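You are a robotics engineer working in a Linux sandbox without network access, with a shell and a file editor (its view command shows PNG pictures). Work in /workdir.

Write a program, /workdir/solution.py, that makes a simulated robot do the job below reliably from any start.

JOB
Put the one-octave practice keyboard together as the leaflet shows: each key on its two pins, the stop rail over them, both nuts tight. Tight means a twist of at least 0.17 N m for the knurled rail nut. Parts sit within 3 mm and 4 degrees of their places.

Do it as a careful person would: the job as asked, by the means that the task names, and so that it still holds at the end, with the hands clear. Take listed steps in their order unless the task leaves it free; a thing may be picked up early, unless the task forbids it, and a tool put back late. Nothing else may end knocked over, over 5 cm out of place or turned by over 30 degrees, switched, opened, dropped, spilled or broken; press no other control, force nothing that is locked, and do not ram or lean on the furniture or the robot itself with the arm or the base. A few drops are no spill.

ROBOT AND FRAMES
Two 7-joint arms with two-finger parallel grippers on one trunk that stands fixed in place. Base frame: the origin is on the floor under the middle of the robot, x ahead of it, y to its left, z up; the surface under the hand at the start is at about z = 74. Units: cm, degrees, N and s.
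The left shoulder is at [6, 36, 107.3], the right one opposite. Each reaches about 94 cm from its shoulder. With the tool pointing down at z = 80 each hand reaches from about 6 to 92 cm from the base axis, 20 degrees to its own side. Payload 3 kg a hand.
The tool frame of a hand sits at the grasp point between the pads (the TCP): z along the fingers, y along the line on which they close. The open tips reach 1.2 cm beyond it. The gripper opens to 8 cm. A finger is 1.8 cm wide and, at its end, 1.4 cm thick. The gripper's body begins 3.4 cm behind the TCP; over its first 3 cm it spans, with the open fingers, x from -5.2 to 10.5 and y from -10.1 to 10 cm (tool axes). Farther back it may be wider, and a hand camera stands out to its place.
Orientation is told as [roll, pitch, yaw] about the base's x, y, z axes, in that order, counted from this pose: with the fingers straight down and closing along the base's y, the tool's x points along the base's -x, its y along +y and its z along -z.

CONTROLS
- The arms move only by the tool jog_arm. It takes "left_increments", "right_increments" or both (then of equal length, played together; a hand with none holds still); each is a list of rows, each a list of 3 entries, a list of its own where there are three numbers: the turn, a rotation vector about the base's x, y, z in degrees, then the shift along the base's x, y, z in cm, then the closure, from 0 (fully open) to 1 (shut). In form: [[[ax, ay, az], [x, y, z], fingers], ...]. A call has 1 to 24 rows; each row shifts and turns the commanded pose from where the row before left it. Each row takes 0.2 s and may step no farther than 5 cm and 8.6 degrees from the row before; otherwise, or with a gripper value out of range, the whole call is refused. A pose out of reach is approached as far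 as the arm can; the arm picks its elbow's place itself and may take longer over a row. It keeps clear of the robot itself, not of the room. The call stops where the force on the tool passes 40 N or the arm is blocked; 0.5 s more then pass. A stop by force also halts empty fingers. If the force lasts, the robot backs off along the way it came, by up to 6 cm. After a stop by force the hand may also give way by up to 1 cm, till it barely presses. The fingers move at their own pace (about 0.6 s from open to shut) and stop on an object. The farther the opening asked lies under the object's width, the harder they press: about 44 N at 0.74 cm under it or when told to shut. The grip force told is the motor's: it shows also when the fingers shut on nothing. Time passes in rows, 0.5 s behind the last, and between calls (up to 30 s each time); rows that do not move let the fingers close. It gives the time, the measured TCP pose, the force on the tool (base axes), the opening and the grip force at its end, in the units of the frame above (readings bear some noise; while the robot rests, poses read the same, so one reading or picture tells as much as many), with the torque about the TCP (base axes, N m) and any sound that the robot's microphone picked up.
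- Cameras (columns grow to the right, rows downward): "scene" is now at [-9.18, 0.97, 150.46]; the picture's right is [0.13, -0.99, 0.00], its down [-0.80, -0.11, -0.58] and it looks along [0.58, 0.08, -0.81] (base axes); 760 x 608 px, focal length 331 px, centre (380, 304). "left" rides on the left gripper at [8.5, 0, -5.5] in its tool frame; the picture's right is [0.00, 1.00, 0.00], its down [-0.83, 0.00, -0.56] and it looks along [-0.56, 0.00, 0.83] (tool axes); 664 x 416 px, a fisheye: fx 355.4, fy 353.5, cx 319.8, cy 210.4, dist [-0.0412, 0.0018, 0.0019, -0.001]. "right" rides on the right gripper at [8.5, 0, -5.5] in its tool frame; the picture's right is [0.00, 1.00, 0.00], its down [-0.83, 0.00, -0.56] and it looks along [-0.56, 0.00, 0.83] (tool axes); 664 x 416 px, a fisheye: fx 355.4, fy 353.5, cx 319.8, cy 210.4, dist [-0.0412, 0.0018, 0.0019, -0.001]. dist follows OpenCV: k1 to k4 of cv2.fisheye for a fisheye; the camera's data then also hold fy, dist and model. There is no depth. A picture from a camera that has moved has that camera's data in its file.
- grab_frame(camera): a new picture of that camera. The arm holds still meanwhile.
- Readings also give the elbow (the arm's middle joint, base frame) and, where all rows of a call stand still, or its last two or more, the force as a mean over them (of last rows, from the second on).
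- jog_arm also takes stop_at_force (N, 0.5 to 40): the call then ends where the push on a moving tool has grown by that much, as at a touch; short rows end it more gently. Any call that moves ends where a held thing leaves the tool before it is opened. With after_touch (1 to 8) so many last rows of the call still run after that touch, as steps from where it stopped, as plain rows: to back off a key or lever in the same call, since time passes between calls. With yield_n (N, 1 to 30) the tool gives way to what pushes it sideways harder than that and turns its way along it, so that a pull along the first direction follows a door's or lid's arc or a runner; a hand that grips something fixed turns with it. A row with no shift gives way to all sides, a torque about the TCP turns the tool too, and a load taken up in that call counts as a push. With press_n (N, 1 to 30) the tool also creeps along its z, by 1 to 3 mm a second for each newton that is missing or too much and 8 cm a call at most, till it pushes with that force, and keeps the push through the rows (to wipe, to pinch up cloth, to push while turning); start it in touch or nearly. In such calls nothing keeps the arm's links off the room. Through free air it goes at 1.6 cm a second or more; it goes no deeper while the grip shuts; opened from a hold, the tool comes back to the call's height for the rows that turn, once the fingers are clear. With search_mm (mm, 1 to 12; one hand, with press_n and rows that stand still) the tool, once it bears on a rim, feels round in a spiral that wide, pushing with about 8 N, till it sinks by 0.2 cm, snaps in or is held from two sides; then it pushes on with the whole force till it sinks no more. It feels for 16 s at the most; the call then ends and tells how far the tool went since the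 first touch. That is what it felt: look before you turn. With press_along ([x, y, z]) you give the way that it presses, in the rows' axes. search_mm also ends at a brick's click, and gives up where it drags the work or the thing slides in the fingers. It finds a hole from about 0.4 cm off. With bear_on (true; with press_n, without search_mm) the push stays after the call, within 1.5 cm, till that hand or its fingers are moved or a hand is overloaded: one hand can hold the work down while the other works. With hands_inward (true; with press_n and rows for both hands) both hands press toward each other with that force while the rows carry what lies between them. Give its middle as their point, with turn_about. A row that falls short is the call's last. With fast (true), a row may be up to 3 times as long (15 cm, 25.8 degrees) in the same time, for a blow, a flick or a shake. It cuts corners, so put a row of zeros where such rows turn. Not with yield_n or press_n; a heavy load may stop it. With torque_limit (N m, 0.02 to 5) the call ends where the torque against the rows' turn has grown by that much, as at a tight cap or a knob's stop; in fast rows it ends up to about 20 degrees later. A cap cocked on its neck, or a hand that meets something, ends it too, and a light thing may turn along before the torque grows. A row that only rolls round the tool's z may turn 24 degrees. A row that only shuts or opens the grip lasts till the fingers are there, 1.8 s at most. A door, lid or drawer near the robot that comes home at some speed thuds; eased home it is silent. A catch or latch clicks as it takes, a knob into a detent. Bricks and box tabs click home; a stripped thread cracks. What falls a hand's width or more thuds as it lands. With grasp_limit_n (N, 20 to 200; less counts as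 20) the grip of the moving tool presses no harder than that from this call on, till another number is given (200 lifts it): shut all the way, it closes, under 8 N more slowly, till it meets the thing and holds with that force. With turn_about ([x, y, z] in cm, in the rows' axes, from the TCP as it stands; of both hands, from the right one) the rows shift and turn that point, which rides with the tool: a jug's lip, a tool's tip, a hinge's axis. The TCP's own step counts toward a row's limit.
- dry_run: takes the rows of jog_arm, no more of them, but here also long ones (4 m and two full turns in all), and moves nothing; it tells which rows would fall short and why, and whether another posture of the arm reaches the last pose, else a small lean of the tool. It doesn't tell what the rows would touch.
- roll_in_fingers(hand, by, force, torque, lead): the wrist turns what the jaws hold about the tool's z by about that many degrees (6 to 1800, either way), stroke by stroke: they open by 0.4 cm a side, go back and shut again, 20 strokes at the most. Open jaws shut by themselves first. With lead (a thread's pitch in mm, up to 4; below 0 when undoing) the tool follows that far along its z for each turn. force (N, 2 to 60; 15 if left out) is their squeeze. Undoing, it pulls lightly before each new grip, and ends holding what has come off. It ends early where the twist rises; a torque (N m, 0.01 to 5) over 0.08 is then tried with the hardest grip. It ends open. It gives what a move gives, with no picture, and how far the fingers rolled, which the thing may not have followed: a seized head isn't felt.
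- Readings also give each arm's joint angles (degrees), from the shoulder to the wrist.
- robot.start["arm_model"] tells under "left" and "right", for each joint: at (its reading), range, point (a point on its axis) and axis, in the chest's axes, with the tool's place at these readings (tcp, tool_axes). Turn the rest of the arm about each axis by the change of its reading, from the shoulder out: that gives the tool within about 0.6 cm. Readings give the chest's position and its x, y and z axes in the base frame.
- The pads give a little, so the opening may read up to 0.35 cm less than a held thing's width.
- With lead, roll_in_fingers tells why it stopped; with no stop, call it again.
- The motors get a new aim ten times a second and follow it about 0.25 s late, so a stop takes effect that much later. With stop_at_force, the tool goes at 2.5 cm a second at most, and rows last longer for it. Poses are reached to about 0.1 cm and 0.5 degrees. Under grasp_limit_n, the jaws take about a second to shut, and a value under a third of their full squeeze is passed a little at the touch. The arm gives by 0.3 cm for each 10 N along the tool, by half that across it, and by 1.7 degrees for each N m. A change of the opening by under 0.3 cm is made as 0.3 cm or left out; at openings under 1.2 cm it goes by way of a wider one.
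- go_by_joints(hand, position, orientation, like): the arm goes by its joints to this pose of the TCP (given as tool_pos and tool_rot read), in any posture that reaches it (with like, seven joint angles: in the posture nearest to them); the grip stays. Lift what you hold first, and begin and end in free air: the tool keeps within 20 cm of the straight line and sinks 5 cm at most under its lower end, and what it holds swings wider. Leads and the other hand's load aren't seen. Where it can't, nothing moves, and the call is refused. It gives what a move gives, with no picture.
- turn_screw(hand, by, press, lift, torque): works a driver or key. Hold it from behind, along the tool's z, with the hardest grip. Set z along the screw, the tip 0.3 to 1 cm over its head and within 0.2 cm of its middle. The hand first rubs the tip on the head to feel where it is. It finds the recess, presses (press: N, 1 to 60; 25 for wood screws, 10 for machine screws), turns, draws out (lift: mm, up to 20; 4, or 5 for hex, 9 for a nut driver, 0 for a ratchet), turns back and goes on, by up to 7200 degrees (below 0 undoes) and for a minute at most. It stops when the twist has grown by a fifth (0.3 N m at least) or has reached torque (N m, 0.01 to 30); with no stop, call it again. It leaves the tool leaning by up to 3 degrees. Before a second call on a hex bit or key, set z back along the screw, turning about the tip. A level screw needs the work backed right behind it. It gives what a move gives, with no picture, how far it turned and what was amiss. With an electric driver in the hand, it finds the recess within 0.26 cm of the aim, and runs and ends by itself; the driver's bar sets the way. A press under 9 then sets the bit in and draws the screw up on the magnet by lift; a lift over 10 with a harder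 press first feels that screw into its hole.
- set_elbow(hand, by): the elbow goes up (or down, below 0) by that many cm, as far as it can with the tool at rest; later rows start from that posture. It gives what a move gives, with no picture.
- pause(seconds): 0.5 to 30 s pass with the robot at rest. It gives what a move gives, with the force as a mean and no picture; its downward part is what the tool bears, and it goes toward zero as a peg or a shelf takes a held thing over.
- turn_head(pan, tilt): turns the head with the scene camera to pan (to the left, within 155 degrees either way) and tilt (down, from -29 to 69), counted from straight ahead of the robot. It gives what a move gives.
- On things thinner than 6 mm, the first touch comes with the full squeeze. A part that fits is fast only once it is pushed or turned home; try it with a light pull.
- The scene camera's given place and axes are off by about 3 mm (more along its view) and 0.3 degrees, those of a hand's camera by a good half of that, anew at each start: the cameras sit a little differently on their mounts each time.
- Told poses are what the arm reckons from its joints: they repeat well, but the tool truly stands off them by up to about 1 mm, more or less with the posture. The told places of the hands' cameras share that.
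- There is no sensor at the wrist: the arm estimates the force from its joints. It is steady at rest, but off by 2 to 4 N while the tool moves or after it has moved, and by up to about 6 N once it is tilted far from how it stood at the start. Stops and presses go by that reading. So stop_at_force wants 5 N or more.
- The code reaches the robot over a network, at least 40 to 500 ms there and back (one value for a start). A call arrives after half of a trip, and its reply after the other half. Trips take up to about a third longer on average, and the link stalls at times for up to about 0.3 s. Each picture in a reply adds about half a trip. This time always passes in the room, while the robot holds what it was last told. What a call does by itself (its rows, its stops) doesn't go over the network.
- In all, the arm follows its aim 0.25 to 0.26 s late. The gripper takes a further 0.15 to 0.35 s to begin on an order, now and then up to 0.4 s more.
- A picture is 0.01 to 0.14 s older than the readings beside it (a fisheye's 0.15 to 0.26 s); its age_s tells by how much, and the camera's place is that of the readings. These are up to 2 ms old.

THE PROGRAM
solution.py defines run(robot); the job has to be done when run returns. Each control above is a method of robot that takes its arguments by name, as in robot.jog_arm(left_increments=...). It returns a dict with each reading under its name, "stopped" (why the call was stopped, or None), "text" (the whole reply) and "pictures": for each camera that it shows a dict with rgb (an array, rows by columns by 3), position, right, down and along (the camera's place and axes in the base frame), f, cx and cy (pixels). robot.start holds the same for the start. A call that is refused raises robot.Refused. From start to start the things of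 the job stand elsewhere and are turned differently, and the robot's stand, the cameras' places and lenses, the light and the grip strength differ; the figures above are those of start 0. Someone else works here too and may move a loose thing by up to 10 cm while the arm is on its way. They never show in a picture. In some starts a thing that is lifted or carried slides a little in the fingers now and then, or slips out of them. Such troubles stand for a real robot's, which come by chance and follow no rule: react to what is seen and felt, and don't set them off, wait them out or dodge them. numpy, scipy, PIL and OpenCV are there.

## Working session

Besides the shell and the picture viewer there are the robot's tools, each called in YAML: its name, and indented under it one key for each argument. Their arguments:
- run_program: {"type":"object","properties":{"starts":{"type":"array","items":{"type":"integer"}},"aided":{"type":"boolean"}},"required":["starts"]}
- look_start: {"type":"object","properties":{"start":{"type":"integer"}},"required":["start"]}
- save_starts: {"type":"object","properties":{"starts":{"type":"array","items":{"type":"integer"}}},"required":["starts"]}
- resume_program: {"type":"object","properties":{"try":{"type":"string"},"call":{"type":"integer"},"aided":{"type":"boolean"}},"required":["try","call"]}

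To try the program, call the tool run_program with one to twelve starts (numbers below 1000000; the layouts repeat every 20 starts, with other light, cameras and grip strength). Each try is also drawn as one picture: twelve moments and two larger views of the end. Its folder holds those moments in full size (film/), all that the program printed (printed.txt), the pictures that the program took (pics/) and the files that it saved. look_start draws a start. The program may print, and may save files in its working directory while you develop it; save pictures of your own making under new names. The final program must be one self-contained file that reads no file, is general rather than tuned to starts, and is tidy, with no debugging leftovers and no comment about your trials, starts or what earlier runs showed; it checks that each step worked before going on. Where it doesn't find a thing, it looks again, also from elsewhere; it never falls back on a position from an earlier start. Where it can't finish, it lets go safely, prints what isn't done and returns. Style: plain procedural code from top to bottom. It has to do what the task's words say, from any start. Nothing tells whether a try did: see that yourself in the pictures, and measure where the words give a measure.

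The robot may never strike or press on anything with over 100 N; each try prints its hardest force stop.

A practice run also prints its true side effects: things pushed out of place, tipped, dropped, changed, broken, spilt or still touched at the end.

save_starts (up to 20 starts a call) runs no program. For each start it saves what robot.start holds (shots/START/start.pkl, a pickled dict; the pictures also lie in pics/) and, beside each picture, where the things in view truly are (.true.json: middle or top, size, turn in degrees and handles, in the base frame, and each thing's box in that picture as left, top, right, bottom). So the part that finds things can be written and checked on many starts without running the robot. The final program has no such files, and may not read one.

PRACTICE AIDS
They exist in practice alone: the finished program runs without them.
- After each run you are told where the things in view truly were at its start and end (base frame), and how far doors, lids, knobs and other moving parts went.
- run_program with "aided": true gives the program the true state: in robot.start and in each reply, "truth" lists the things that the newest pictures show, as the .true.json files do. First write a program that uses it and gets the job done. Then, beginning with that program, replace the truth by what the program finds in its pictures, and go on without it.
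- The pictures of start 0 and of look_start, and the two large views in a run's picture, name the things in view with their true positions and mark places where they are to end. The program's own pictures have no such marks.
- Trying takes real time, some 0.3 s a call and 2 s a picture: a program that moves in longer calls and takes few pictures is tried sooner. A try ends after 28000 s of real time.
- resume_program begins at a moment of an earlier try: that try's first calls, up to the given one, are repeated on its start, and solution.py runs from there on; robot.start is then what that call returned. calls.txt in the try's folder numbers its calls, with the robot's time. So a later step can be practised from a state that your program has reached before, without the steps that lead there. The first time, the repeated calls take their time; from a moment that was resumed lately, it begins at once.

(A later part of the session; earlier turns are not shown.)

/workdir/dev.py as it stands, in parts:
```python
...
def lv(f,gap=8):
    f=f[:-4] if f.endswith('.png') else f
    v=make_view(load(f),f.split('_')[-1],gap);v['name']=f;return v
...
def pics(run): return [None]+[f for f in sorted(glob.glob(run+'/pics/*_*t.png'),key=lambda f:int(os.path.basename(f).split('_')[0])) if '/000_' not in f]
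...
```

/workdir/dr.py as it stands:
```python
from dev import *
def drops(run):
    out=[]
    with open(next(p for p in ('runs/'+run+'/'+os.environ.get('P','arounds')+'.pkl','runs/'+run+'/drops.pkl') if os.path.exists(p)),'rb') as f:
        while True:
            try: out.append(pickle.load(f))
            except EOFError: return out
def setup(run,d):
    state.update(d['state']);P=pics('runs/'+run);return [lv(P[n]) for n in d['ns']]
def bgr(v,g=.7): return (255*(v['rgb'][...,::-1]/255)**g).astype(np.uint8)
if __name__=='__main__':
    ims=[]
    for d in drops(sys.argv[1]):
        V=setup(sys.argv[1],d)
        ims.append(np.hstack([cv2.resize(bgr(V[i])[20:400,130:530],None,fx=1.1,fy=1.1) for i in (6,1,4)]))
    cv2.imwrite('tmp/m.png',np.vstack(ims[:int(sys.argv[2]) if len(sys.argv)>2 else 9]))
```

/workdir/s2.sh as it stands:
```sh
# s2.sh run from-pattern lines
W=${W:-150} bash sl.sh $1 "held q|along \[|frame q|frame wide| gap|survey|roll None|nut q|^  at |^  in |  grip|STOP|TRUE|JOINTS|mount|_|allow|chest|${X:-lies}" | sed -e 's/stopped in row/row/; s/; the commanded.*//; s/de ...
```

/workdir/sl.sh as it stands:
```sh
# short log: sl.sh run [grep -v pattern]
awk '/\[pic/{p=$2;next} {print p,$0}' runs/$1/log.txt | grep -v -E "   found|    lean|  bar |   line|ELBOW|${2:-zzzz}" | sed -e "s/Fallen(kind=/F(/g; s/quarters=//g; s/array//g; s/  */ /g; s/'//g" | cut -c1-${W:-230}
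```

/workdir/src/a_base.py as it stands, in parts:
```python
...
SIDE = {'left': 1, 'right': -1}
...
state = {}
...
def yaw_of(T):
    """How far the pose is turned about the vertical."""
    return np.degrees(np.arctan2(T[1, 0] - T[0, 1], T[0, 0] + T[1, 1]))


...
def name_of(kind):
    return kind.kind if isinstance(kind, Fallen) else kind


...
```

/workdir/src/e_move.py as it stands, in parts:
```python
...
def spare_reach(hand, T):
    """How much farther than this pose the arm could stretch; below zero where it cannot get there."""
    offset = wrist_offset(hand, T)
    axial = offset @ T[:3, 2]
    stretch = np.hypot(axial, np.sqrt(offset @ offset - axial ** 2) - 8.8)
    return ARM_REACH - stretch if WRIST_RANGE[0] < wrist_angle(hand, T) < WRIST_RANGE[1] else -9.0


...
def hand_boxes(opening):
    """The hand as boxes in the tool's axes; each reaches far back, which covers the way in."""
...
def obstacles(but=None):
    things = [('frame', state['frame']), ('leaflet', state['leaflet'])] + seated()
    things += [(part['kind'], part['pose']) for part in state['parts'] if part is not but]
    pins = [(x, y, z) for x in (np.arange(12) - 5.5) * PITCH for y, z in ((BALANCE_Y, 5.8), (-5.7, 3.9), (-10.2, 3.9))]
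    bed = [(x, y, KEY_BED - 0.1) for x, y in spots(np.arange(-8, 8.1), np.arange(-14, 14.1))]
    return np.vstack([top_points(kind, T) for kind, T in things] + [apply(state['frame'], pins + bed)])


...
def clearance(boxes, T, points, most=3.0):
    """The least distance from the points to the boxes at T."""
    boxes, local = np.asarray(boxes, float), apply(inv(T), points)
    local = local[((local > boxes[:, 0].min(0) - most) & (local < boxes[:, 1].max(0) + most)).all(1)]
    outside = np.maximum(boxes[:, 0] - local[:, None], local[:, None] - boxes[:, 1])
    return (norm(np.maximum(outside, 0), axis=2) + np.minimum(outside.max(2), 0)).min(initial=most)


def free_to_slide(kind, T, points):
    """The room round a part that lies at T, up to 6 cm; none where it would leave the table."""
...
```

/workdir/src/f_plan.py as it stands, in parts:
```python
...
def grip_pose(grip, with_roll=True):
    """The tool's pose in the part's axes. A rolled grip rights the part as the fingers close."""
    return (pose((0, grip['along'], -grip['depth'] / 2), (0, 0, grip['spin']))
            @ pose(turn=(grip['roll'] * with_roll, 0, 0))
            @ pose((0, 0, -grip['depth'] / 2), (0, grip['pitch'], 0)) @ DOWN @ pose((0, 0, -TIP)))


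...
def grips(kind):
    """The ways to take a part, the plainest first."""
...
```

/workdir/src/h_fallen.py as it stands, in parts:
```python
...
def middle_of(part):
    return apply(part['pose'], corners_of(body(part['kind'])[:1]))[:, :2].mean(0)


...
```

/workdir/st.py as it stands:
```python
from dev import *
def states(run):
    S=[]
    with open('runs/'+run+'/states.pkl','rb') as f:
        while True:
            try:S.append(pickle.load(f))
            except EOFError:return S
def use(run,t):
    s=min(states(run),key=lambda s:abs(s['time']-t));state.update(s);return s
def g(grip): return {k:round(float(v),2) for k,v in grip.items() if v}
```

run_program:
  starts: [30,31,32,33,34,36,38,39]
  aided: true

```text
start 30: the program ran to its end; ended at 1896 s after 935 calls; force stops 0; side effects: none; picture: runs/030_start30/film.png
truly, at the start (base frame, cm): keyboard frame middle [60.0, -8.7, 78.0], turned -88.0 degrees; yellow-dotted white key middle [59.6, 6.8, 74.9], turned -85.0 degrees; black key middle [62.3, 13.6, 75.4], turned -91.0 degrees; blue-dotted white key middle [59.5, 19.5, 74.9], turned -90.0 degrees; red-dotted white key middle [58.5, 24.9, 74.9], turned -92.0 degrees; black key middle [57.6, 34.5, 75.4], turned -81.0 degrees; green-dotted white key middle [60.8, 46.0, 74.9], turned 90.0 degrees; black key middle [62.1, -23.0, 75.4], turned -90.0 degrees; purple-dotted white key middle [57.1, -26.9, 74.9], turned -91.0 degrees; black key middle [89.9, -35.6, 75.4], turned 72.0 degrees; orange-dotted white key middle [60.0, -39.9, 74.9], turned -93.0 degrees; black key middle [64.7, -32.5, 75.4], turned 85.0 degrees; teal-dotted white key middle [61.7, -55.4, 74.9], turned 61.0 degrees; key stop rail middle [76.5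, 22.9, 74.7], turned -94.0 degrees; knurled rail nut middle [82.1, -44.8, 74.7], turned 83.0 degrees; knurled rail nut middle [77.5, -49.7, 74.7], turned 119.0 degrees
truly, at the end (base frame, cm): keyboard frame middle [59.9, -8.7, 78.0], turned -88.0 degrees; yellow-dotted white key middle [60.3, -6.4, 78.2], turned -89.0 degrees; black key middle [62.9, -9.4, 78.7], turned -89.0 degrees; blue-dotted white key middle [60.5, -13.5, 78.2], turned -88.0 degrees; red-dotted white key middle [59.9, -1.7, 78.2], turned -89.0 degrees; black key middle [62.9, -5.2, 78.7], turned -89.0 degrees; green-dotted white key middle [60.3, -8.7, 78.2], turned -88.0 degrees; black key middle [63.1, -14.8, 78.7], turned -88.0 degrees; purple-dotted white key middle [60.5, -15.8, 78.2], turned -88.0 degrees; black key middle [63.0, -12.0, 78.7], turned -88.0 degrees; orange-dotted white key middle [60.0, -4.0, 78.2], turned -88.0 degrees; black key middle [62.5, -2.5, 78.7], turned -88.0 degrees; teal-dotted white key middle [60.4, -11.1, 78.2], turned -88.0 degrees; key stop rail middle [61.0, -8.8, 80.0], turned -88.0 degrees; knurled rail nut middle [60.6, 1.2, 81.4], turned 128.0 degrees; knurled rail nut middle [61.2, -18.6, 81.4], turned 67.0 degrees
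Trying again: the left arm was stopped: test drop
Trying again: the Fallen(kind='black', quarters=1) has been moved
Trying again: the right arm was stopped: test drop
Trying again: the right arm was stopped: test drop
Trying again: the right arm was stopped: test drop
Trying again: the right arm was stopped: test drop
Trying again: the left arm was stopped: test drop

start 31: the program ran to its end; ended at 1769 s after 884 calls; force stops 0; side effects: none; picture: runs/030_start31/film.png
truly, at the start (base frame, cm): keyboard frame middle [54.5, 6.4, 78.0], turned -96.0 degrees; yellow-dotted white key middle [64.9, 22.8, 74.9], turned 89.0 degrees; black key middle [49.5, 42.2, 75.4], turned -90.0 degrees; blue-dotted white key middle [53.2, 34.4, 74.9], turned -86.0 degrees; red-dotted white key middle [54.5, 39.1, 74.9], turned -90.0 degrees; black key middle [56.5, 46.2, 75.4], turned -83.0 degrees; green-dotted white key middle [56.6, 55.7, 74.9], turned 83.0 degrees; black key middle [82.5, -30.1, 75.4], turned -20.0 degrees; purple-dotted white key middle [55.0, -9.4, 74.9], turned -90.0 degrees; black key middle [59.5, -18.6, 75.4], turned -99.0 degrees; orange-dotted white key middle [60.6, -24.9, 74.9], turned -93.0 degrees; black key middle [57.1, -28.8, 75.4], turned -90.0 degrees; teal-dotted white key middle [67.3, -42.5, 74.9], turned -37.0 degrees; key stop rail middle [72.6, 39.2, 74.7], turned 103.0 degrees; knurled rail nut middle [74.5, 7.5, 74.7], turned 142.0 degrees; knurled rail nut middle [54.0, -35.6, 74.7], turned -64.0 degrees
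truly, at the end (base frame, cm): keyboard frame middle [54.5, 6.4, 78.0], turned -96.0 degrees; yellow-dotted white key middle [55.0, 8.8, 78.2], turned -96.0 degrees; black key middle [57.9, 9.6, 78.7], turned -95.0 degrees; blue-dotted white key middle [53.3, 19.8, 74.9], turned -97.0 degrees; red-dotted white key middle [55.6, 13.4, 78.2], turned -96.0 degrees; black key middle [58.2, 12.3, 78.7], turned -95.0 degrees; green-dotted white key middle [54.9, 6.5, 78.2], turned -96.0 degrees; black key middle [82.5, -30.1, 75.4], turned -20.0 degrees; purple-dotted white key middle [55.0, -9.4, 74.9], turned -90.0 degrees; black key middle [59.5, -18.6, 75.4], turned -99.0 degrees; orange-dotted white key middle [55.4, 11.1, 78.2], turned -95.0 degrees; black key middle [57.1, -28.8, 75.4], turned -90.0 degrees; teal-dotted white key middle [54.7, 4.1, 78.2], turned -95.0 degrees; key stop rail middle [72.6, 39.2, 74.7], turned 103.0 degrees; knurled rail nut middle [74.5, 7.5, 74.7], turned 142.0 degrees; knurled rail nut middle [54.0, -35.6, 74.7], turned -64.0 degrees
Trying again: the left arm was stopped: test drop
Trying again: the left arm was stopped: test drop
Trying again: the left arm was stopped: test drop
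Trying again: the left arm was stopped: stopped in row 4 (left hand): the held thing left the tool; the commanded pose is now the measured one
Trying again: the left arm was stopped: test drop
Trying again: the left arm was stopped: test drop
Trying again: the left arm was stopped: stopped in row 5 (left hand): the held thing left the tool; the commanded pose is now the measured one
Trying again: the left arm was stopped: stopped in row 7 (left hand): the held thing left the tool; the commanded pose is now the measured one
Trying again: no way to take the A
Trying again: no way to take the A
Trying again: no way to take the A
Trying again: no way to take the A
Trying again: no way to take the A
Not done: A 9
Not done: B 11
Not done: black 6
Not done: black 8
Not done: black 10
Not done: rail 0
Not done: nut -1
Not done: nut 1

start 32: the program ran to its end; ended at 3010 s after 1239 calls; force stops 0; side effects: none; picture: runs/030_start32/film.png
truly, at the start (base frame, cm): keyboard frame middle [55.1, 2.8, 78.0], turned -85.0 degrees; yellow-dotted white key middle [54.6, 19.1, 74.9], turned -87.0 degrees; black key middle [58.3, 23.5, 75.4], turned -92.0 degrees; blue-dotted white key middle [52.5, 29.1, 74.9], turned -85.0 degrees; red-dotted white key middle [54.9, 35.3, 74.9], turned -88.0 degrees; black key middle [55.6, 39.8, 75.4], turned -88.0 degrees; green-dotted white key middle [52.8, 50.6, 74.9], turned -123.0 degrees; black key middle [58.3, -13.7, 75.4], turned -94.0 degrees; purple-dotted white key middle [54.5, -17.7, 74.9], turned -90.0 degrees; black key middle [55.3, -23.6, 75.4], turned -79.0 degrees; orange-dotted white key middle [52.1, -32.9, 74.9], turned -95.0 degrees; black key middle [76.9, -30.6, 75.4], turned -134.0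 degrees; teal-dotted white key middle [53.6, -50.4, 74.9], turned -51.0 degrees; key stop rail middle [77.3, 28.7, 74.7], turned 105.0 degrees; knurled rail nut middle [83.4, -1.1, 74.7], turned 175.0 degrees; knurled rail nut middle [73.7, -15.7, 74.7], turned -139.0 degrees
truly, at the end (base frame, cm): keyboard frame middle [54.9, 2.7, 78.0], turned -85.0 degrees; yellow-dotted white key middle [55.1, 5.1, 78.2], turned -85.0 degrees; black key middle [58.2, -0.5, 78.7], turned -85.0 degrees; blue-dotted white key middle [55.7, -1.9, 78.2], turned -85.0 degrees; red-dotted white key middle [54.8, 9.7, 78.2], turned -85.0 degrees; black key middle [57.4, 9.1, 78.7], turned -85.0 degrees; green-dotted white key middle [55.3, 2.9, 78.2], turned -85.0 degrees; black key middle [58.5, -3.2, 78.7], turned -85.0 degrees; purple-dotted white key middle [56.0, -4.3, 78.2], turned -85.0 degrees; black key middle [58.0, 2.2, 78.7], turned -85.0 degrees; orange-dotted white key middle [54.9, 7.4, 78.2], turned -85.0 degrees; black key middle [57.7, 6.4, 78.7], turned -85.0 degrees; teal-dotted white key middle [55.5, 0.4, 78.2], turned -85.0 degrees; key stop rail middle [56.0, 2.8, 80.0], turned 95.0 degrees; knurled rail nut middle [56.8, -7.1, 81.4], turned 29.0 degrees; knurled rail nut middle [55.1, 12.7, 81.4], turned -116.0 degrees
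Trying again: the right arm was stopped: test drop
Trying again: the right arm was stopped: stopped in row 5 (right hand): the held thing left the tool; the commanded pose is now the measured one
Trying again: the right arm was stopped: test drop
Trying again: the left arm was stopped: test drop
Trying again: the left arm was stopped: test drop
Trying again: the right arm was stopped: test drop
Trying again: the right arm was stopped: test drop
Trying again: the left arm was stopped: stopped in row 4 (left hand): the held thing left the tool; the commanded pose is now the measured one

start 33: the program ran to its end; ended at 3804 s after 1968 calls; force stops 0; side effects: keys nut1 on the floor; picture: runs/030_start33/film.png
truly, at the start (base frame, cm): keyboard frame middle [50.1, 13.5, 78.0], turned -90.0 degrees; yellow-dotted white key middle [52.2, 29.7, 74.9], turned -87.0 degrees; black key middle [53.2, 34.1, 75.4], turned -87.0 degrees; blue-dotted white key middle [50.4, 38.8, 74.9], turned -92.0 degrees; red-dotted white key middle [46.9, 44.2, 74.9], turned -91.0 degrees; black key middle [63.9, 58.9, 75.4], turned 83.0 degrees; green-dotted white key middle [70.8, 49.7, 74.9], turned 90.0 degrees; black key middle [55.1, -3.0, 75.4], turned 94.0 degrees; purple-dotted white key middle [50.1, -7.5, 74.9], turned -90.0 degrees; black key middle [50.5, -11.5, 75.4], turned -87.0 degrees; orange-dotted white key middle [50.1, -18.1, 74.9], turned 95.0 degrees; black key middle [76.3, -16.0, 75.4], turned 86.0 degrees; teal-dotted white key middle [54.0, -39.9, 74.9], turned 48.0 degrees; key stop rail middle [69.9, 17.4, 74.7], turned -92.0 degrees; knurled rail nut middle [70.4, -10.3, 74.7], turned -81.0 degrees; knurled rail nut middle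 [38.7, -24.7, 74.7], turned 45.0 degrees
truly, at the end (base frame, cm): keyboard frame middle [50.0, 13.5, 78.0], turned -90.0 degrees; yellow-dotted white key middle [50.4, 15.8, 78.2], turned -90.0 degrees; black key middle [53.0, 16.9, 78.7], turned -90.0 degrees; blue-dotted white key middle [50.4, 8.9, 78.2], turned -90.0 degrees; red-dotted white key middle [50.3, 20.6, 78.2], turned -90.0 degrees; black key middle [53.0, 10.1, 78.7], turned -90.0 degrees; green-dotted white key middle [50.4, 13.6, 78.2], turned -90.0 degrees; black key middle [53.0, 7.4, 78.7], turned -90.0 degrees; purple-dotted white key middle [50.4, 6.5, 78.2], turned -90.0 degrees; black key middle [53.0, 12.9, 78.7], turned -90.0 degrees; orange-dotted white key middle [50.4, 18.3, 78.2], turned -90.0 degrees; black key middle [53.1, 19.7, 78.7], turned -90.0 degrees; teal-dotted white key middle [50.4, 11.2, 78.2], turned -90.0 degrees; key stop rail middle [51.1, 13.6, 80.0], turned 90.0 degrees; knurled rail nut middle [51.1, 23.4, 81.4], turned -60.0 degrees; knurled rail nut middle [15.3, -24.7, 0.7], turned 135.0 degrees
Trying again: the C has been moved
Trying again: the left arm was stopped: test drop
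Trying again: the left arm was stopped: test drop
Trying again: the left arm was stopped: test drop
Trying again: the right arm was stopped: test drop
Trying again: the rail is not where it was
Trying again: the rail is not where it was
Trying again: the right arm was stopped: test drop
Trying again: no way to take the nut
Trying again: no way to take the nut
Trying again: no way to take the nut
Trying again: no way to take the nut
Trying again: no way to take the nut
Trying again: no way to take the nut
Not done: nut 1

start 34: the program ran to its end; ended at 1873 s after 985 calls; force stops 0; side effects: none; picture: runs/030_start34/film.png
truly, at the start (base frame, cm): keyboard frame middle [44.1, 9.3, 78.0], turned -88.0 degrees; yellow-dotted white key middle [44.5, 24.3, 74.9], turned -90.0 degrees; black key middle [47.1, 29.2, 75.4], turned -90.0 degrees; blue-dotted white key middle [44.3, 33.4, 74.9], turned -88.0 degrees; red-dotted white key middle [42.5, 39.1, 74.9], turned -89.0 degrees; black key middle [49.4, 47.0, 75.4], turned -88.0 degrees; green-dotted white key middle [49.4, 54.8, 74.9], turned 85.0 degrees; black key middle [44.6, -8.3, 75.4], turned -95.0 degrees; purple-dotted white key middle [59.1, -15.9, 74.9], turned -87.0 degrees; black key middle [47.0, -20.9, 75.4], turned -95.0 degrees; orange-dotted white key middle [42.1, -24.9, 74.9], turned -90.0 degrees; black key middle [52.1, -28.8, 75.4], turned -91.0 degrees; teal-dotted white key middle [45.4, -34.5, 74.9], turned -97.0 degrees; key stop rail middle [66.8, 39.0, 74.7], turned -69.0 degrees; knurled rail nut middle [64.6, -23.7, 74.7], turned -118.0 degrees; knurled rail nut middle [75.4, -31.6, 74.7], turned -173.0 degrees
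truly, at the end (base frame, cm): keyboard frame middle [44.0, 9.3, 78.0], turned -88.0 degrees; yellow-dotted white key middle [44.3, 11.7, 78.2], turned -88.0 degrees; black key middle [47.1, 6.0, 78.7], turned -88.0 degrees; blue-dotted white key middle [44.6, 4.7, 78.2], turned -87.0 degrees; red-dotted white key middle [44.1, 16.3, 78.2], turned -88.0 degrees; black key middle [46.8, 15.6, 78.7], turned -87.0 degrees; green-dotted white key middle [44.5, 9.4, 78.2], turned -88.0 degrees; black key middle [47.3, 3.3, 78.7], turned -87.0 degrees; purple-dotted white key middle [44.7, 2.2, 78.2], turned -88.0 degrees; black key middle [47.0, 8.8, 78.7], turned -88.0 degrees; orange-dotted white key middle [44.2, 14.0, 78.2], turned -88.0 degrees; black key middle [46.9, 12.9, 78.7], turned -88.0 degrees; teal-dotted white key middle [44.5, 6.9, 78.2], turned -88.0 degrees; key stop rail middle [45.0, 9.4, 80.0], turned -88.0 degrees; knurled rail nut middle [45.4, -0.5, 81.4], turned 111.0 degrees; knurled rail nut middle [44.6, 19.3, 81.4], turned -145.0 degrees
Trying again: the C has been moved
Trying again: the right arm was stopped: test drop
Trying again: the right arm was stopped: test drop
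Trying again: the left arm was stopped: test drop
Trying again: the right arm was stopped: test drop
Trying again: the left arm was stopped: test drop
Trying again: the frame is not where it was
Trying again: the right arm was stopped: test drop
Trying again: the frame is not where it was
Trying again: the Fallen(kind='rail', quarters=-1) is not where it was

start 36: the program ran to its end; ended at 2093 s after 1078 calls; force stops 0; side effects: keys nut1 is still touched; picture: runs/030_start36/film.png
truly, at the start (base frame, cm): keyboard frame middle [39.5, -2.3, 78.0], turned -84.0 degrees; yellow-dotted white key middle [38.6, 13.7, 74.9], turned -92.0 degrees; black key middle [41.9, 19.5, 75.4], turned -86.0 degrees; blue-dotted white key middle [40.0, 27.1, 74.9], turned -81.0 degrees; red-dotted white key middle [62.7, 12.0, 74.9], turned -177.0 degrees; black key middle [39.5, 34.0, 75.4], turned -87.0 degrees; green-dotted white key middle [39.5, 39.4, 74.9], turned -90.0 degrees; black key middle [42.0, -18.2, 75.4], turned -89.0 degrees; purple-dotted white key middle [39.7, -23.8, 74.9], turned -85.0 degrees; black key middle [42.1, -28.4, 75.4], turned -90.0 degrees; orange-dotted white key middle [41.8, -32.8, 74.9], turned -88.0 degrees; black key middle [53.4, -40.5, 75.4], turned 92.0 degrees; teal-dotted white key middle [47.9, -48.9, 74.9], turned 81.0 degrees; key stop rail middle [63.6, 45.1, 74.7], turned 170.0 degrees; knurled rail nut middle [60.4, -23.2, 74.7], turned 43.0 degrees; knurled rail nut middle [59.8, -15.7, 74.7], turned 37.0 degrees
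truly, at the end (base frame, cm): keyboard frame middle [39.4, -2.3, 78.0], turned -83.0 degrees; yellow-dotted white key middle [39.5, 0.0, 78.2], turned -84.0 degrees; black key middle [42.5, -2.7, 78.7], turned -83.0 degrees; blue-dotted white key middle [40.4, -6.9, 78.2], turned -83.0 degrees; red-dotted white key middle [39.0, 4.7, 78.2], turned -83.0 degrees; black key middle [43.1, -8.1, 78.7], turned -83.0 degrees; green-dotted white key middle [39.7, -2.2, 78.2], turned -83.0 degrees; black key middle [42.8, -5.4, 78.7], turned -84.0 degrees; purple-dotted white key middle [40.7, -9.3, 78.2], turned -83.0 degrees; black key middle [42.0, 1.4, 78.7], turned -84.0 degrees; orange-dotted white key middle [39.3, 2.3, 78.2], turned -84.0 degrees; black key middle [41.7, 4.1, 78.7], turned -83.0 degrees; teal-dotted white key middle [40.1, -4.6, 78.2], turned -83.0 degrees; key stop rail middle [40.5, -2.3, 80.0], turned 97.0 degrees; knurled rail nut middle [39.3, 7.6, 81.4], turned 86.0 degrees; knurled rail nut middle [51.1, 6.2, 107.5], turned -71.0 degrees
Trying again: the C has been moved
Trying again: the left arm was stopped: test drop
Trying again: the right arm was stopped: test drop
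Trying again: the right arm was stopped: stopped in row 4 (right hand): the held thing left the tool; the commanded pose is now the measured one
Trying again: the left arm was stopped: stopped in row 9 (left hand): the held thing left the tool; the commanded pose is now the measured one
Trying again: the right arm was stopped: test drop
Trying again: the left arm was stopped: test drop
Trying again: the right arm was stopped: stopped in row 4 (right hand): the held thing left the tool; the commanded pose is now the measured one
Trying again: the left arm was stopped: test drop
Trying again: the left arm was stopped: test drop
Trying again: the right arm was stopped: stopped in row 3 (right hand): the held thing left the tool; the commanded pose is now the measured one
Trying again: the left arm fell short
Trying again: the left arm fell short
Trying again: the left arm fell short
Trying again: the left arm fell short
Trying again: the left arm fell short
The hands are not clear: the left arm fell short
Not done: nut 1

start 38: the program ran to its end; ended at 1274 s after 764 calls; force stops 0; side effects: keys nut1 is still touched; picture: runs/030_start38/film.png
truly, at the start (base frame, cm): keyboard frame middle [49.7, -1.4, 78.0], turned -86.0 degrees; yellow-dotted white key middle [51.1, 14.8, 74.9], turned -87.0 degrees; black key middle [44.9, 20.6, 75.4], turned 98.0 degrees; blue-dotted white key middle [47.9, 52.9, 74.9], turned -77.0 degrees; red-dotted white key middle [50.6, 29.8, 74.9], turned -83.0 degrees; black key middle [48.9, 37.9, 75.4], turned -84.0 degrees; green-dotted white key middle [51.9, 43.4, 74.9], turned -87.0 degrees; black key middle [47.9, -17.3, 75.4], turned -82.0 degrees; purple-dotted white key middle [48.7,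 -24.5, 74.9], turned -97.0 degrees; black key middle [76.4, -40.8, 75.4], turned 59.0 degrees; orange-dotted white key middle [46.9, -31.5, 74.9], turned -92.0 degrees; black key middle [60.4, -50.7, 75.4], turned -86.0 degrees; teal-dotted white key middle [47.4, -42.2, 74.9], turned 86.0 degrees; key stop rail middle [69.2, 35.7, 74.7], turned -94.0 degrees; knurled rail nut middle [68.5, 2.3, 74.7], turned 141.0 degrees; knurled rail nut middle [69.2, -30.3, 74.7], turned 114.0 degrees
truly, at the end (base frame, cm): keyboard frame middle [49.7, -1.3, 78.0], turned -86.0 degrees; yellow-dotted white key middle [49.9, 1.1, 78.2], turned -86.0 degrees; black key middle [52.9, -4.5, 78.7], turned -86.0 degrees; blue-dotted white key middle [50.4, -6.0, 78.2], turned -86.0 degrees; red-dotted white key middle [49.7, 5.7, 78.2], turned -86.0 degrees; black key middle [52.7, -1.8, 78.7], turned -86.0 degrees; green-dotted white key middle [50.1, -1.2, 78.2], turned -86.0 degrees; black key middle [53.0, -7.3, 78.7], turned -86.0 degrees; purple-dotted white key middle [50.6, -8.4, 78.2], turned -86.0 degrees; black key middle [52.5, 2.3, 78.7], turned -86.0 degrees; orange-dotted white key middle [49.6, 3.4, 78.2], turned -86.0 degrees; black key middle [52.3, 5.0, 78.7], turned -86.0 degrees; teal-dotted white key middle [50.3, -3.6, 78.2], turned -86.0 degrees; key stop rail middle [50.8, -1.2, 80.0], turned 94.0 degrees; knurled rail nut middle [68.5, 2.3, 74.7], turned 141.0 degrees; knurled rail nut middle [50.7, 3.1, 105.5], turned -79.0 degrees
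Trying again: the right arm was stopped: test drop
Trying again: the left arm was stopped: stopped in row 7 (left hand): the held thing left the tool; the commanded pose is now the measured one
Trying again: the left arm was stopped: test drop
Trying again: the right arm was stopped: test drop
Trying again: the rail has been moved
Trying again: the left arm was stopped: test drop
Trying again: the right arm was stopped: stopped in row 5 (right hand): the held thing left the tool; the commanded pose is now the measured one
Trying again: the right arm was stopped: stopped in row 5 (right hand): the held thing left the tool; the commanded pose is now the measured one
Trying again: the nut is not where it was
Trying again: the left arm fell short
Trying again: the left arm fell short
Trying again: the left arm fell short
The hands are not clear: the left arm fell short
Not done: nut -1
Not done: nut 1

start 39: the program ran to its end; ended at 2263 s after 1134 calls; force stops 0; side effects: keys a was dropped, not set down; keys sharp10 was dropped, not set down; keys g was dropped, not set down; picture: runs/030_start39/film.png
truly, at the start (base frame, cm): keyboard frame middle [64.5, -7.7, 78.0], turned 90.0 degrees; yellow-dotted white key middle [85.6, 28.2, 74.9], turned 165.0 degrees; black key middle [58.9, 13.4, 75.4], turned -87.0 degrees; blue-dotted white key middle [53.2, 18.3, 74.9], turned -86.0 degrees; red-dotted white key middle [56.7, 27.3, 74.9], turned -89.0 degrees; black key middle [75.0, 22.8, 75.4], turned -13.0 degrees; green-dotted white key middle [55.1, 41.7, 74.9], turned 111.0 degrees; black key middle [56.9, -22.6, 75.4], turned -93.0 degrees; purple-dotted white key middle [58.8, -27.7, 74.9], turned -93.0 degrees; black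 key middle [59.8, -33.7, 75.4], turned -96.0 degrees; orange-dotted white key middle [51.8, -39.7, 74.9], turned -95.0 degrees; black key middle [78.3, -45.9, 75.4], turned 87.0 degrees; teal-dotted white key middle [52.0, -49.1, 74.9], turned -89.0 degrees; key stop rail middle [68.3, 8.2, 74.7], turned 174.0 degrees; knurled rail nut middle [77.2, -30.1, 74.7], turned 26.0 degrees; knurled rail nut middle [70.8, -57.8, 74.7], turned 124.0 degrees
truly, at the end (base frame, cm): keyboard frame middle [64.5, -7.7, 78.0], turned 90.0 degrees; yellow-dotted white key middle [64.3, -10.1, 78.2], turned 90.0 degrees; black key middle [58.9, 13.4, 75.4], turned -87.0 degrees; blue-dotted white key middle [48.6, 6.7, 76.0], turned 179.0 degrees; red-dotted white key middle [64.2, -14.7, 78.2], turned 90.0 degrees; black key middle [61.5, -11.1, 78.7], turned 89.0 degrees; green-dotted white key middle [64.1, -7.8, 78.2], turned 90.0 degrees; black key middle [56.9, -22.6, 75.4], turned -93.0 degrees; purple-dotted white key middle [58.8, -27.7, 74.9], turned -93.0 degrees; black key middle [61.5, -13.8, 78.7], turned 89.0 degrees; orange-dotted white key middle [64.2, -12.4, 78.2], turned 90.0 degrees; black key middle [42.1, -0.3, 75.4], turned 0.0 degrees; teal-dotted white key middle [64.2, -5.3, 78.2], turned 90.0 degrees; key stop rail middle [68.3, 8.4, 74.7], turned 173.0 degrees; knurled rail nut middle [77.2, -30.1, 74.7], turned 26.0 degrees; knurled rail nut middle [70.8, -57.8, 74.7], turned 124.0 degrees
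Trying again: the right arm was stopped: stopped in row 4 (right hand): the held thing left the tool; the commanded pose is now the measured one
Trying again: the left arm was stopped: test drop
Trying again: the right arm was stopped: test drop
Trying again: the left arm was stopped: test drop
Trying again: the left arm was stopped: test drop
Trying again: the left arm was stopped: stopped in row 5 (left hand): the held thing left the tool; the commanded pose is now the measured one
Trying again: the right arm was stopped: test drop
Trying again: the left arm was stopped: test drop
Trying again: no way to take the A
Not done: A 9
Not done: B 11
Not done: black 6
Not done: black 8
Not done: black 10
Not done: rail 0
Not done: nut -1
Not done: nut 1
```

```bash
cd /workdir && for r in 36 38; do echo "== $r"; grep -n -B9 -m1 "SHORT" runs/030_start$r/log.txt | grep -v "found\|lean" | cut -c1-420; done
```

```text
== 36
1478-  at [ 0.01  0.   -0.04 -0.07 -0.16  0.1 ]
1479-  gap 2.44
1480-  [pic 376]
1483-  [pic 377]
1484-  handed q1.00 [ 0.06 -0.1  -0.05  0.14  0.31 -0.  ]
1487:SHORT [(array([57., 27., 85.]), 0, 107, np.float64(27.3)), (array([57.  , 27.  , 84.75]), 0, 107, np.float64(27.3))] time: 2079.1
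== 38
972-  gap 2.42
973-  [pic 256]
976-  [pic 257]
977-  handed q1.00 [-0.08 -0.04  0.2   0.44  0.35  0.  ]
980-    ELBOW [24.4, 33.18, 134.1] [163.5, -27.7, -107.3, 124.1, 101.2, -33.0, -104.3]
981:SHORT [(array([57., 24., 85.]), 0, 107, np.float64(26.7)), (array([57.  , 24.  , 84.75]), 0, 107, np.float64(26.7))] time: 1264.2
```

```bash
cd /workdir && for r in 31 39; do echo "== $r"; X=zzz bash s2.sh 030_start$r '.' 9999 | grep -v STOCK | tail -22 | cut -c1-150; done
```

```text
== 31
217] close A q1.00 [ 0.01 0.03 -0. -0.01 0. -0.04]
218] close A q1.00 [-0.06 -0.01 0. -0.01 0. -0.02]
218] at [-0. -0.02 -0.02 0.1 0.5 0.21]
219] TROUBLE the left arm was stopped: row 7 (left hand): the held thing left the tool
220] seat q0.01 [-0.01 0.04 0.19 -0.04 0.04 0.19]
221] seat q0.08 [ 0.26 -0.01 0.12 0.24 -0.01 0.11]
222] seat q0.10 [-0.05 0.1 0.33 -0.13 0.1 0.45]
247] lies [(F(A, 0), 0.62)]
247] lie F(A, 0) [55.99 19.28 75.74] -97 [-0.15 0.01 0.99]
247] TROUBLE no way to take the A 1245.8
272] lies [(F(A, 0), 0.65)]
272] lie F(A, 0) [56.03 19.3 75.78] -97 [-0.02 0. 1. ]
272] TROUBLE no way to take the A 1373.8
297] lies [(F(A, 0), 0.68)]
297] lie F(A, 0) [56.04 19.3 75.73] -97 [0.01 0. 1. ]
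297] TROUBLE no way to take the A 1498.4
322] lies [(F(A, 0), 0.66)]
322] lie F(A, 0) [56.03 19.31 75.72] -97 [0.01 0. 1. ]
322] TROUBLE no way to take the A 1620.3
347] lies [(F(A, 0), 0.65)]
347] lie F(A, 0) [56.03 19.28 75.73] -97 [0.01 0. 1. ]
347] TROUBLE no way to take the A 1743.8
== 39
338] lies [(F(black, 2), 0.54), (F(black, 2), 0.53), (F(black, 2), 0.53), (F(black, 2), 0.52)]
338] lie F(black, 2) [58.71 13.35 75.74] 93 [-0.04 -0. 1. ]
338] F(A, 1) 9 left {a6, s90, d0.75, o3.4, cost: 2.2}  1773.4
339] close F(A, 1) q1.00 [-0.05 0.04 0.03 0.03 1.39 -0.02]
339] close F(black, 2) q1.00 [ 0.02 -0.01 0. -0.01 -3.46 0.06]
340] close F(A, 1) q1.00 [-0.02 -0.01 0.08 0.04 -0.13 -0.03]
340] at [-0.07 0.02 0.03 -0.21 0.34 0.03]
342] handed q0.71 [-0.11 -0.24 0.01 -0.03 -0.02 0.55]
368] lies [(F(A, 2), 0.86), (F(black, 0), 0.71), (F(black, 2), 0.57), (F(black, 2), 0.43)]
368] lie F(A, 2) [57.35 20.83 75.7 ] -90 [0.01 0. 1. ]
368] lies [(F(black, 0), 0.71), (F(black, 2), 0.43)]
368] lie F(black, 0) [59.09 13.37 75.64] -87 [-0. 0.01 1. ]
368] F(A, 2) 9 left {a6, s90, d0.95, o2.82, cost: 0.6}  1957.7
369] close F(A, 2) q1.00 [ 0.03 0.05 0.04 0.05 -1.5 -0.09]
370] close F(A, 2) q0.83 [-0.06 -0.05 0.04 0. 0.07 0.09]
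370] at [-0.01 -0.14 -0.08 -0.42 -0.06 0.26]
371] TROUBLE the left arm was stopped: test drop 2009.5
396] lies [(F(black, 2), 0.26), (F(black, 2), 0.16), (F(A, -1), 0.14), (F(black, 2), 0.14)]
403] lies [(F(black, 2), 0.27), (F(black, 0), 0.09), (F(black, 0), 0.07), (F(black, 0), 0.05)]
410] lies [(F(black, 0), 0.1), (F(black, 0), 0.1), (F(A, 2), 0.08), (F(A, 0), 0.07)]
417] lies [(F(A, 1), 0.13), (F(black, 0), 0.11), (F(A, 0), 0.1), (F(black, 0), 0.09)]
417] TROUBLE no way to take the A 2229.3
```

```bash
cd /workdir && for r in 36 38; do echo "== $r"; grep -B12 -A26 -m1 "SHORT" runs/030_start$r/log.txt | grep -E "lean|ELBOW|JOINTS|handed|left_tool|left_joint|text|stopped|short|Fallen" | cut -c1-220; done; grep -A22 -m1 "SHORT" runs/030_start36/log.txt | tail -8 | cut -c1-300
```

```text
== 36
    lean -2 right [11.9, 29.8, 7.8, 113.3, -6.5, 37.5, -6.2] -11 [ 63.74 -15.5   84.37]
  close Fallen(kind='nut', quarters=2) q0.45 [-0.05  0.01 -0.01 -0.01 -1.26 -0.  ]
    lean -0 right [17.4, 28.6, 2.2, 113.9, -2.0, 37.5, 21.0] 20 [ 63.61 -15.61  85.  ]
    lean 4 left [-0.9, -15.0, -27.1, 138.1, -8.1, 55.8, -22.5] -29 [ 45.98  58.05 104.06]
  handed q1.00 [ 0.06 -0.1  -0.05  0.14  0.31 -0.  ]
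    lean 2 right [-8.4, -14.7, 15.8, 142.3, 5.3, 51.8, 3.8] 8 [ 50.   -30.03 101.99]
    lean 3 left [163.4, -10.8, -115.3, 143.4, 50.5, -15.4, -51.0] -4 [49.86  1.6  97.9 ]
left_tool_pos: [50.54, 4.37, 96.6]
left_tool_rot: [-0.4, -37.1, -27.2]
left_joint angles: [163.5, -24.4, -109.8, 131.8, 88.0, -32.5, -82.6]
left hand out of reach, approached as far as the arm can: row 3 (row 3: joint 1, 6 at its end (1 is at the shoulder); short by 1.4 cm and 7.0 degrees)
TROUBLE the left arm fell short 2079.1
    lean 8 left [159.4, -22.3, -105.0, 127.7, 99.6, -32.6, -94.3] 10 [50.48  4.33 99.6 ]
    ELBOW [20.48, 32.28, 136.3] [163.1, -18.7, -109.9, 127.1, 103.7, -29.4, -96.5]
left_tool_pos: [50.75, 5.22, 99.26]
left_tool_rot: [-0.4, -36.0, -23.5]
== 38
  close Fallen(kind='nut', quarters=2) q0.68 [-0.09  0.   -0.04 -0.01 -1.9  -0.  ]
    lean -1 right [3.0, 35.0, 5.1, 102.7, -4.4, 42.6, 10.4] 8 [ 71.04 -27.29  85.1 ]
    lean 2 left [-10.7, -14.2, -17.6, 138.5, -5.1, 55.0, -24.5] -29 [ 46.03  57.97 104.03]
  handed q1.00 [-0.08 -0.04  0.2   0.44  0.35  0.  ]
    lean 3 right [-15.4, -15.3, 22.7, 142.2, 7.6, 52.0, 1.9] 8 [ 50.07 -30.03 102.06]
    lean 9 left [163.6, -27.7, -107.4, 124.1, 101.3, -32.9, -104.4] 4 [50.1   1.88 97.91]
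    ELBOW [24.4, 33.18, 134.1] [163.5, -27.7, -107.3, 124.1, 101.2, -33.0, -104.3]
left_tool_pos: [50.14, 2.3, 97.87]
left_tool_rot: [0.1, -35.0, -33.8]
left_joint angles: [163.5, -27.2, -107.6, 124.6, 100.9, -33.0, -102.7]
left hand out of reach, approached as far as the arm can: row 1 (row 1: joint 1, 6 at its end (1 is at the shoulder); short by 1.1 cm and 6.0 degrees)
TROUBLE the left arm fell short 1264.2
    lean 8 left [162.0, -23.8, -106.5, 120.2, 113.0, -33.0, -114.2] 5 [ 50.1    2.27 100.8 ]
    ELBOW [22.61, 33.11, 135.31] [162.0, -23.8, -106.5, 120.2, 113.0, -33.0, -114.2]
left_tool_pos: [50.22, 3.1, 100.39]
right_gripper_force: 0.1
right_joint angles: [-22.0, -13.5, -6.7, 138.4, -1.6, 55.0, -27.4]
right_elbow: [6.2, -37.11, 139.91]
left joints allow a turn about the tool's z of: [120.0, -200.0]
chest position: [0.01, 0.01, 107.3]
chest axes: [[1.0, 0.0, 0.0], [0.0, 1.0, 0.0], [0.0, 0.0, 1.0]]
TROUBLE the left arm fell short 2079.1
    lean 8 left [159.4, -22.3, -105.0, 127.7, 99.6, -32.6, -94.3] 10 [50.48  4.33 99.6 ]
```

```bash
cd /workdir && X=zzz bash s2.sh 030_start39 '.' 9999 | grep -E "TROUBLE|DROP| lie |handed|^[0-9]+\] F\(" | head -44 | cut -c1-130
```

```text
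41] TROUBLE the right arm was stopped: row 4 (right hand): the held thing left the tool
66] lie F(black, -1) [ 78.18 -47.17 75.16] 89 [-0.04 -0. 1. ]
66] F(black, -1) 1 right {a6, s90, d0.75, o3.4, cost: 2.2}  326.7
70] handed q1.00 [ 0.06 -0.25 0.05 -0.42 0.06 -0.49]
70] TROUBLE the left arm was stopped: test drop 403.8
95] lie F(black, 0) [49.7 0.01 78.89] -109 [-0.02 0.02 1. ]
95] F(black, 0) 1 left {a9, s-90, d0.95, o2.82, cost: 1.5} True None 493.8
114] lie F(black, 0) [42.09 -0.01 75.61] 1 [-0.01 0.01 1. ]
139] TROUBLE the right arm was stopped: test drop 767.3
157] lie F(G, 0) [ 55.15 -47.9 75.67] -85 [0.02 0. 1. ]
167] TROUBLE the left arm was stopped: test drop 917.0
195] lie F(A, 1) [59.25 8.25 79.12] 137 [-0.2 0.22 0.96]
195] F(A, 1) 9 left {a6, s90, d0.95, o3.4, cost: 0.6}  1019.7
199] handed q1.00 [-0.01 -0.22 0.05 0.31 -0.05 0.02]
215] lie F(A, 0) [57.26 20.77 75.67] -91 [0.01 0. 1. ]
218] TROUBLE the left arm was stopped: test drop 1183.7
246] lie F(A, 2) [61.14 -1.76 80.71] 84 [-0.64 -0.18 0.75]
246] F(A, 2) 9 left {a-8, s90, d0.95, o2.82, cost: 3.6} True None 1288.5
275] lie F(A, 2) [51. 24.08 75.66] 90 [-0.02 -0. 1. ]
275] F(A, 2) 9 left {a6, s90, d0.95, o2.82, cost: 0.6}  1447.6
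277] TROUBLE the left arm was stopped: row 5 (left hand): the held thing left the tool
302] lie F(A, 2) [50. 24.07 75.66] 90 [-0.02 -0. 1. ]
302] F(A, 2) 9 left {a6, s-90, d0.95, o2.82, cost: 0.6}  1566.7
306] handed q1.00 [-0.13 0.04 0.03 -1.38 0. 0.05]
306] TROUBLE the right arm was stopped: test drop 1636.4
331] lie F(A, 1) [57.63 9.02 79.07] -154 [0.11 0.21 0.97]
331] lie F(rail, 0) [68.32 8.12 75.25] -96 [ 0. -0. 1.]
338] lie F(black, 2) [58.71 13.35 75.74] 93 [-0.04 -0. 1. ]
338] F(A, 1) 9 left {a6, s90, d0.75, o3.4, cost: 2.2}  1773.4
342] handed q0.71 [-0.11 -0.24 0.01 -0.03 -0.02 0.55]
368] lie F(A, 2) [57.35 20.83 75.7 ] -90 [0.01 0. 1. ]
368] lie F(black, 0) [59.09 13.37 75.64] -87 [-0. 0.01 1. ]
368] F(A, 2) 9 left {a6, s90, d0.95, o2.82, cost: 0.6}  1957.7
371] TROUBLE the left arm was stopped: test drop 2009.5
417] TROUBLE no way to take the A 2229.3
```

```bash
cd /workdir && for r in 30 31 32 33 34 36 38 39; do echo -n "$r: "; grep -h "^DROP" runs/030_start$r/log.txt | sed -E "s/DROP //; s/Fallen\(kind=//; s/ gap.*//; s/\[ *[-0-9.]+ +[-0-9.]+ +/z/; s/ *\]//" | tr '\n' ';'; echo; done; for r in 0 1 2 3 5 6 7 8; do echo -n "$r: "; grep -h "^DROP" runs/028_start$r/log.txt | sed -E "s/DROP //; s/Fallen\(kind=//; s/ gap.*//; s/\[ *[-0-9.]+ +[-0-9.]+ +/z/; s/ *\]//" | tr '\n' ';'; echo; done; ls runs/030_start39; grep -il "dropped" runs/*/*.txt | head
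```

```text
30: black z85.5;nut z84.75;nut z84.68;nut z84.74;nut z84.78;nut z83.84;
31: C z82.21;E z87.1;E z85.36;black z84.25;F z87.38;
32: D z87.18;D z85.4;E z82.16;black z87.27;G z82.01;B z87.4;
33: C z82.84;black z85.44;rail z86.1;rail z84.69;nut z84.69;
34: black z84.75;G z85.47;A z85.56;black z87.06;rail z86.05;rail z85.97;
36: E z83.25;E z98.24;black z82.16;F z83.38;rail z85.94;rail z86.03;
38: D z82.22;black z86.42;black z84.56;rail z84.75;
39: black z95.65;G z86.81;A z87.51;A z87.64;A z89.43;'A', quarters=2) z96.42;
0: F z85.24;
1: black z85.04;black z77.43;black z84.24;A z84.97;rail z84.7;rail z84.68;nut z84.85;
2: black z84.81;F z84.67;F z84.86;F z85.45;B z85.35;rail z84.26;
3: C z84.49;E z81.78;E z85.48;E z82.29;G z85.49;rail z84.69;
5: D z85.75;black z85.24;black z85.51;black z84.7;G z81.73;A z83.64;
6: C z85.14;C z85.13;rail z84.59;rail z84.7;nut z84.89;nut z84.65;nut z84.61;
7: C z85.42;nut z83.88;
8: C z85.09;D z82.23;E z82.15;black z85.18;black z84.37;G z85.24;'G', quarters=1) z84.76;
arounds.pkl
calls.txt
film
film.png
fits.pkl
log.txt
pics
printed.txt
solution.py
states.pkl
```

```bash
cd /workdir && cat > t24.py <<'E'
from st import *
s=states('030_start31')[-2];state.update(s)
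A=[p for p in state['parts'] if name_of(p['kind'])=='A'][0];pts=obstacles(A)
print(A['kind'],A['pose'][:3,3],(inv(state['frame'])@A['pose'])[:3,3],yaw_of(inv(state['frame'])@A['pose']),'free',free_to_slide('A',A['pose'],pts))
print('blocked',len(state['blocked']))
for hand in SIDE:
    r=sorted(((clearance(hand_boxes(0),A['pose']@grip_pose(dict(gr,depth=0,opening=0)),pts),round(min(spare_reach(hand,A['pose']@grip_pose(gr)),99),1),gr['along'],gr['spin'],gr['roll'],gr['pitch']) for gr in grips('A') if gr['depth']==.95 and gr['opening']>2.1),reverse=True)
    print(hand,[tuple(np.round(x,2).tolist()) for x in r[:5]])
E
python t24.py; grep "^DROP" runs/030_start39/log.txt | tail -1; python - <<'E'
from dr import *
D=drops('030_start39')
for j,d in list(enumerate(D))[-4:]: print(j,d['ns'][-1],d['names'],d['centre'].round())
d=D[-4];V=setup('030_start39',d);print([(p['kind'],middle_of(p).round()) for p in state['lost']],[(p['kind'],middle_of(p).round()) for p in state['parts']])
P=pics('runs/030_start31')
cv2.imwrite('tmp/m.png',np.hstack([bgr(lv(P[347]))]+[bgr(V[6])]))
E
```

```text
A [56.03 19.31 75.8 ] [-13.     0.15   1.8 ] -0.9659800214976285 free 0.8379635771596834
blocked 7
left [(0.24, 21.5, 4.5, 90.0, -20.0, 0.0), (0.24, 21.5, 4.5, -90.0, 20.0, 0.0), (0.22, 20.5, 5.5, -90.0, 20.0, 0.0), (0.22, 20.5, 5.5, 90.0, -20.0, 0.0), (0.2, 19.5, 6.5, -90.0, 20.0, 0.0)]
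right [(0.24, -5.0, 4.5, 90.0, -20.0, 0.0), (0.24, -5.0, 4.5, -90.0, 20.0, 0.0), (0.22, -5.6, 5.5, -90.0, 20.0, 0.0), (0.22, -5.6, 5.5, 90.0, -20.0, 0.0), (0.2, -6.2, 6.5, -90.0, 20.0, 0.0)]
DROP Fallen(kind='A', quarters=2) [51.02  2.93 96.42] gap 0.0
15 396 ['A', 'black'] [56.  7.]
16 403 ['A', 'black'] [62.  3.]
17 410 ['A', 'black'] [42. 15.]
18 417 ['A', 'black'] [51. 18.]
[('B', array([ 61., -28.])), ('black', array([ 57., -23.])), ('black', array([42., -0.])), ('rail', array([68.,  8.])), ('nut', array([ 71., -58.])), ('nut', array([ 77., -30.])), ('black', array([59., 13.])), (Fallen(kind='A', quarters=2), array([51.,  3.]))] [('B', array([ 61., -28.])), ('black', array([59., 13.])), ('rail', array([68.,  8.])), ('nut', array([ 71., -58.])), ('nut', array([ 77., -30.]))]
```

View /workdir/tmp/m.png

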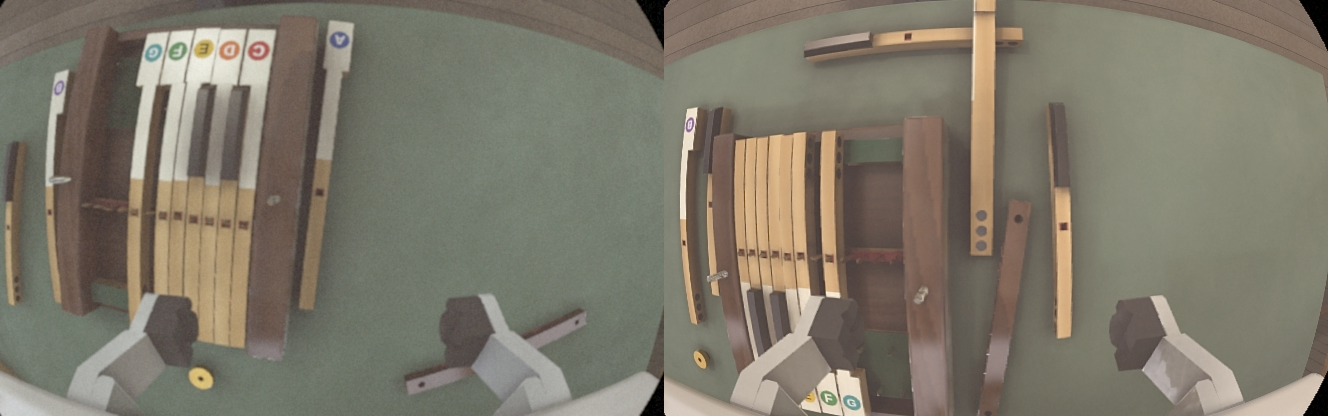

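```bash
cd /workdir && python - <<'E'
from dr import *
from st import states
D=drops('030_start39');t=D[-1]['state']['table'];print(t.min(0),t.max(0),cv2.contourArea(np.float32(t)))
for run in sorted(glob.glob('runs/0[23][068]_*')):
    if os.path.exists(run+'/states.pkl'):
        a=[round(cv2.contourArea(np.float32(s['table']))) for s in states(run[5:]) if 'table' in s]
        if a: print(run[5:],min(a),max(a),end=' | ')
E
```

```text
[37.33  5.33] [108.67  57.67] 3592.4444803131973
020_start12 1685 1685 | 026_start35 9233 9233 | 026_start36 9180 9220 | 026_start37 9184 9184 | 026_start38 9185 9296 | 026_start42 9151 9151 | 026_start43 9234 9234 | 026_start44 8608 8630 | 026_start45 9189 9296 | 026_start47 9220 9257 | 026_start50 8714 8726 | 026_start51 9205 9205 | 026_start59 9158 9176 | 028_start0 9191 9210 | 028_start1 9195 9245 | 028_start2 9132 9194 | 028_start3 9142 9231 | 028_start5 9191 9273 | 028_start6 9217 9250 | 028_start7 9127 9152 | 028_start8 9129 9223 | 030_start30 8676 8733 | 030_start31 9035 9178 | 030_start32 9175 9223 | 030_start33 9098 9163 | 030_start34 9169 9292 | 030_start36 9166 9219 | 030_start38 9178 9296 | 030_start39 3592 9211 | 
```

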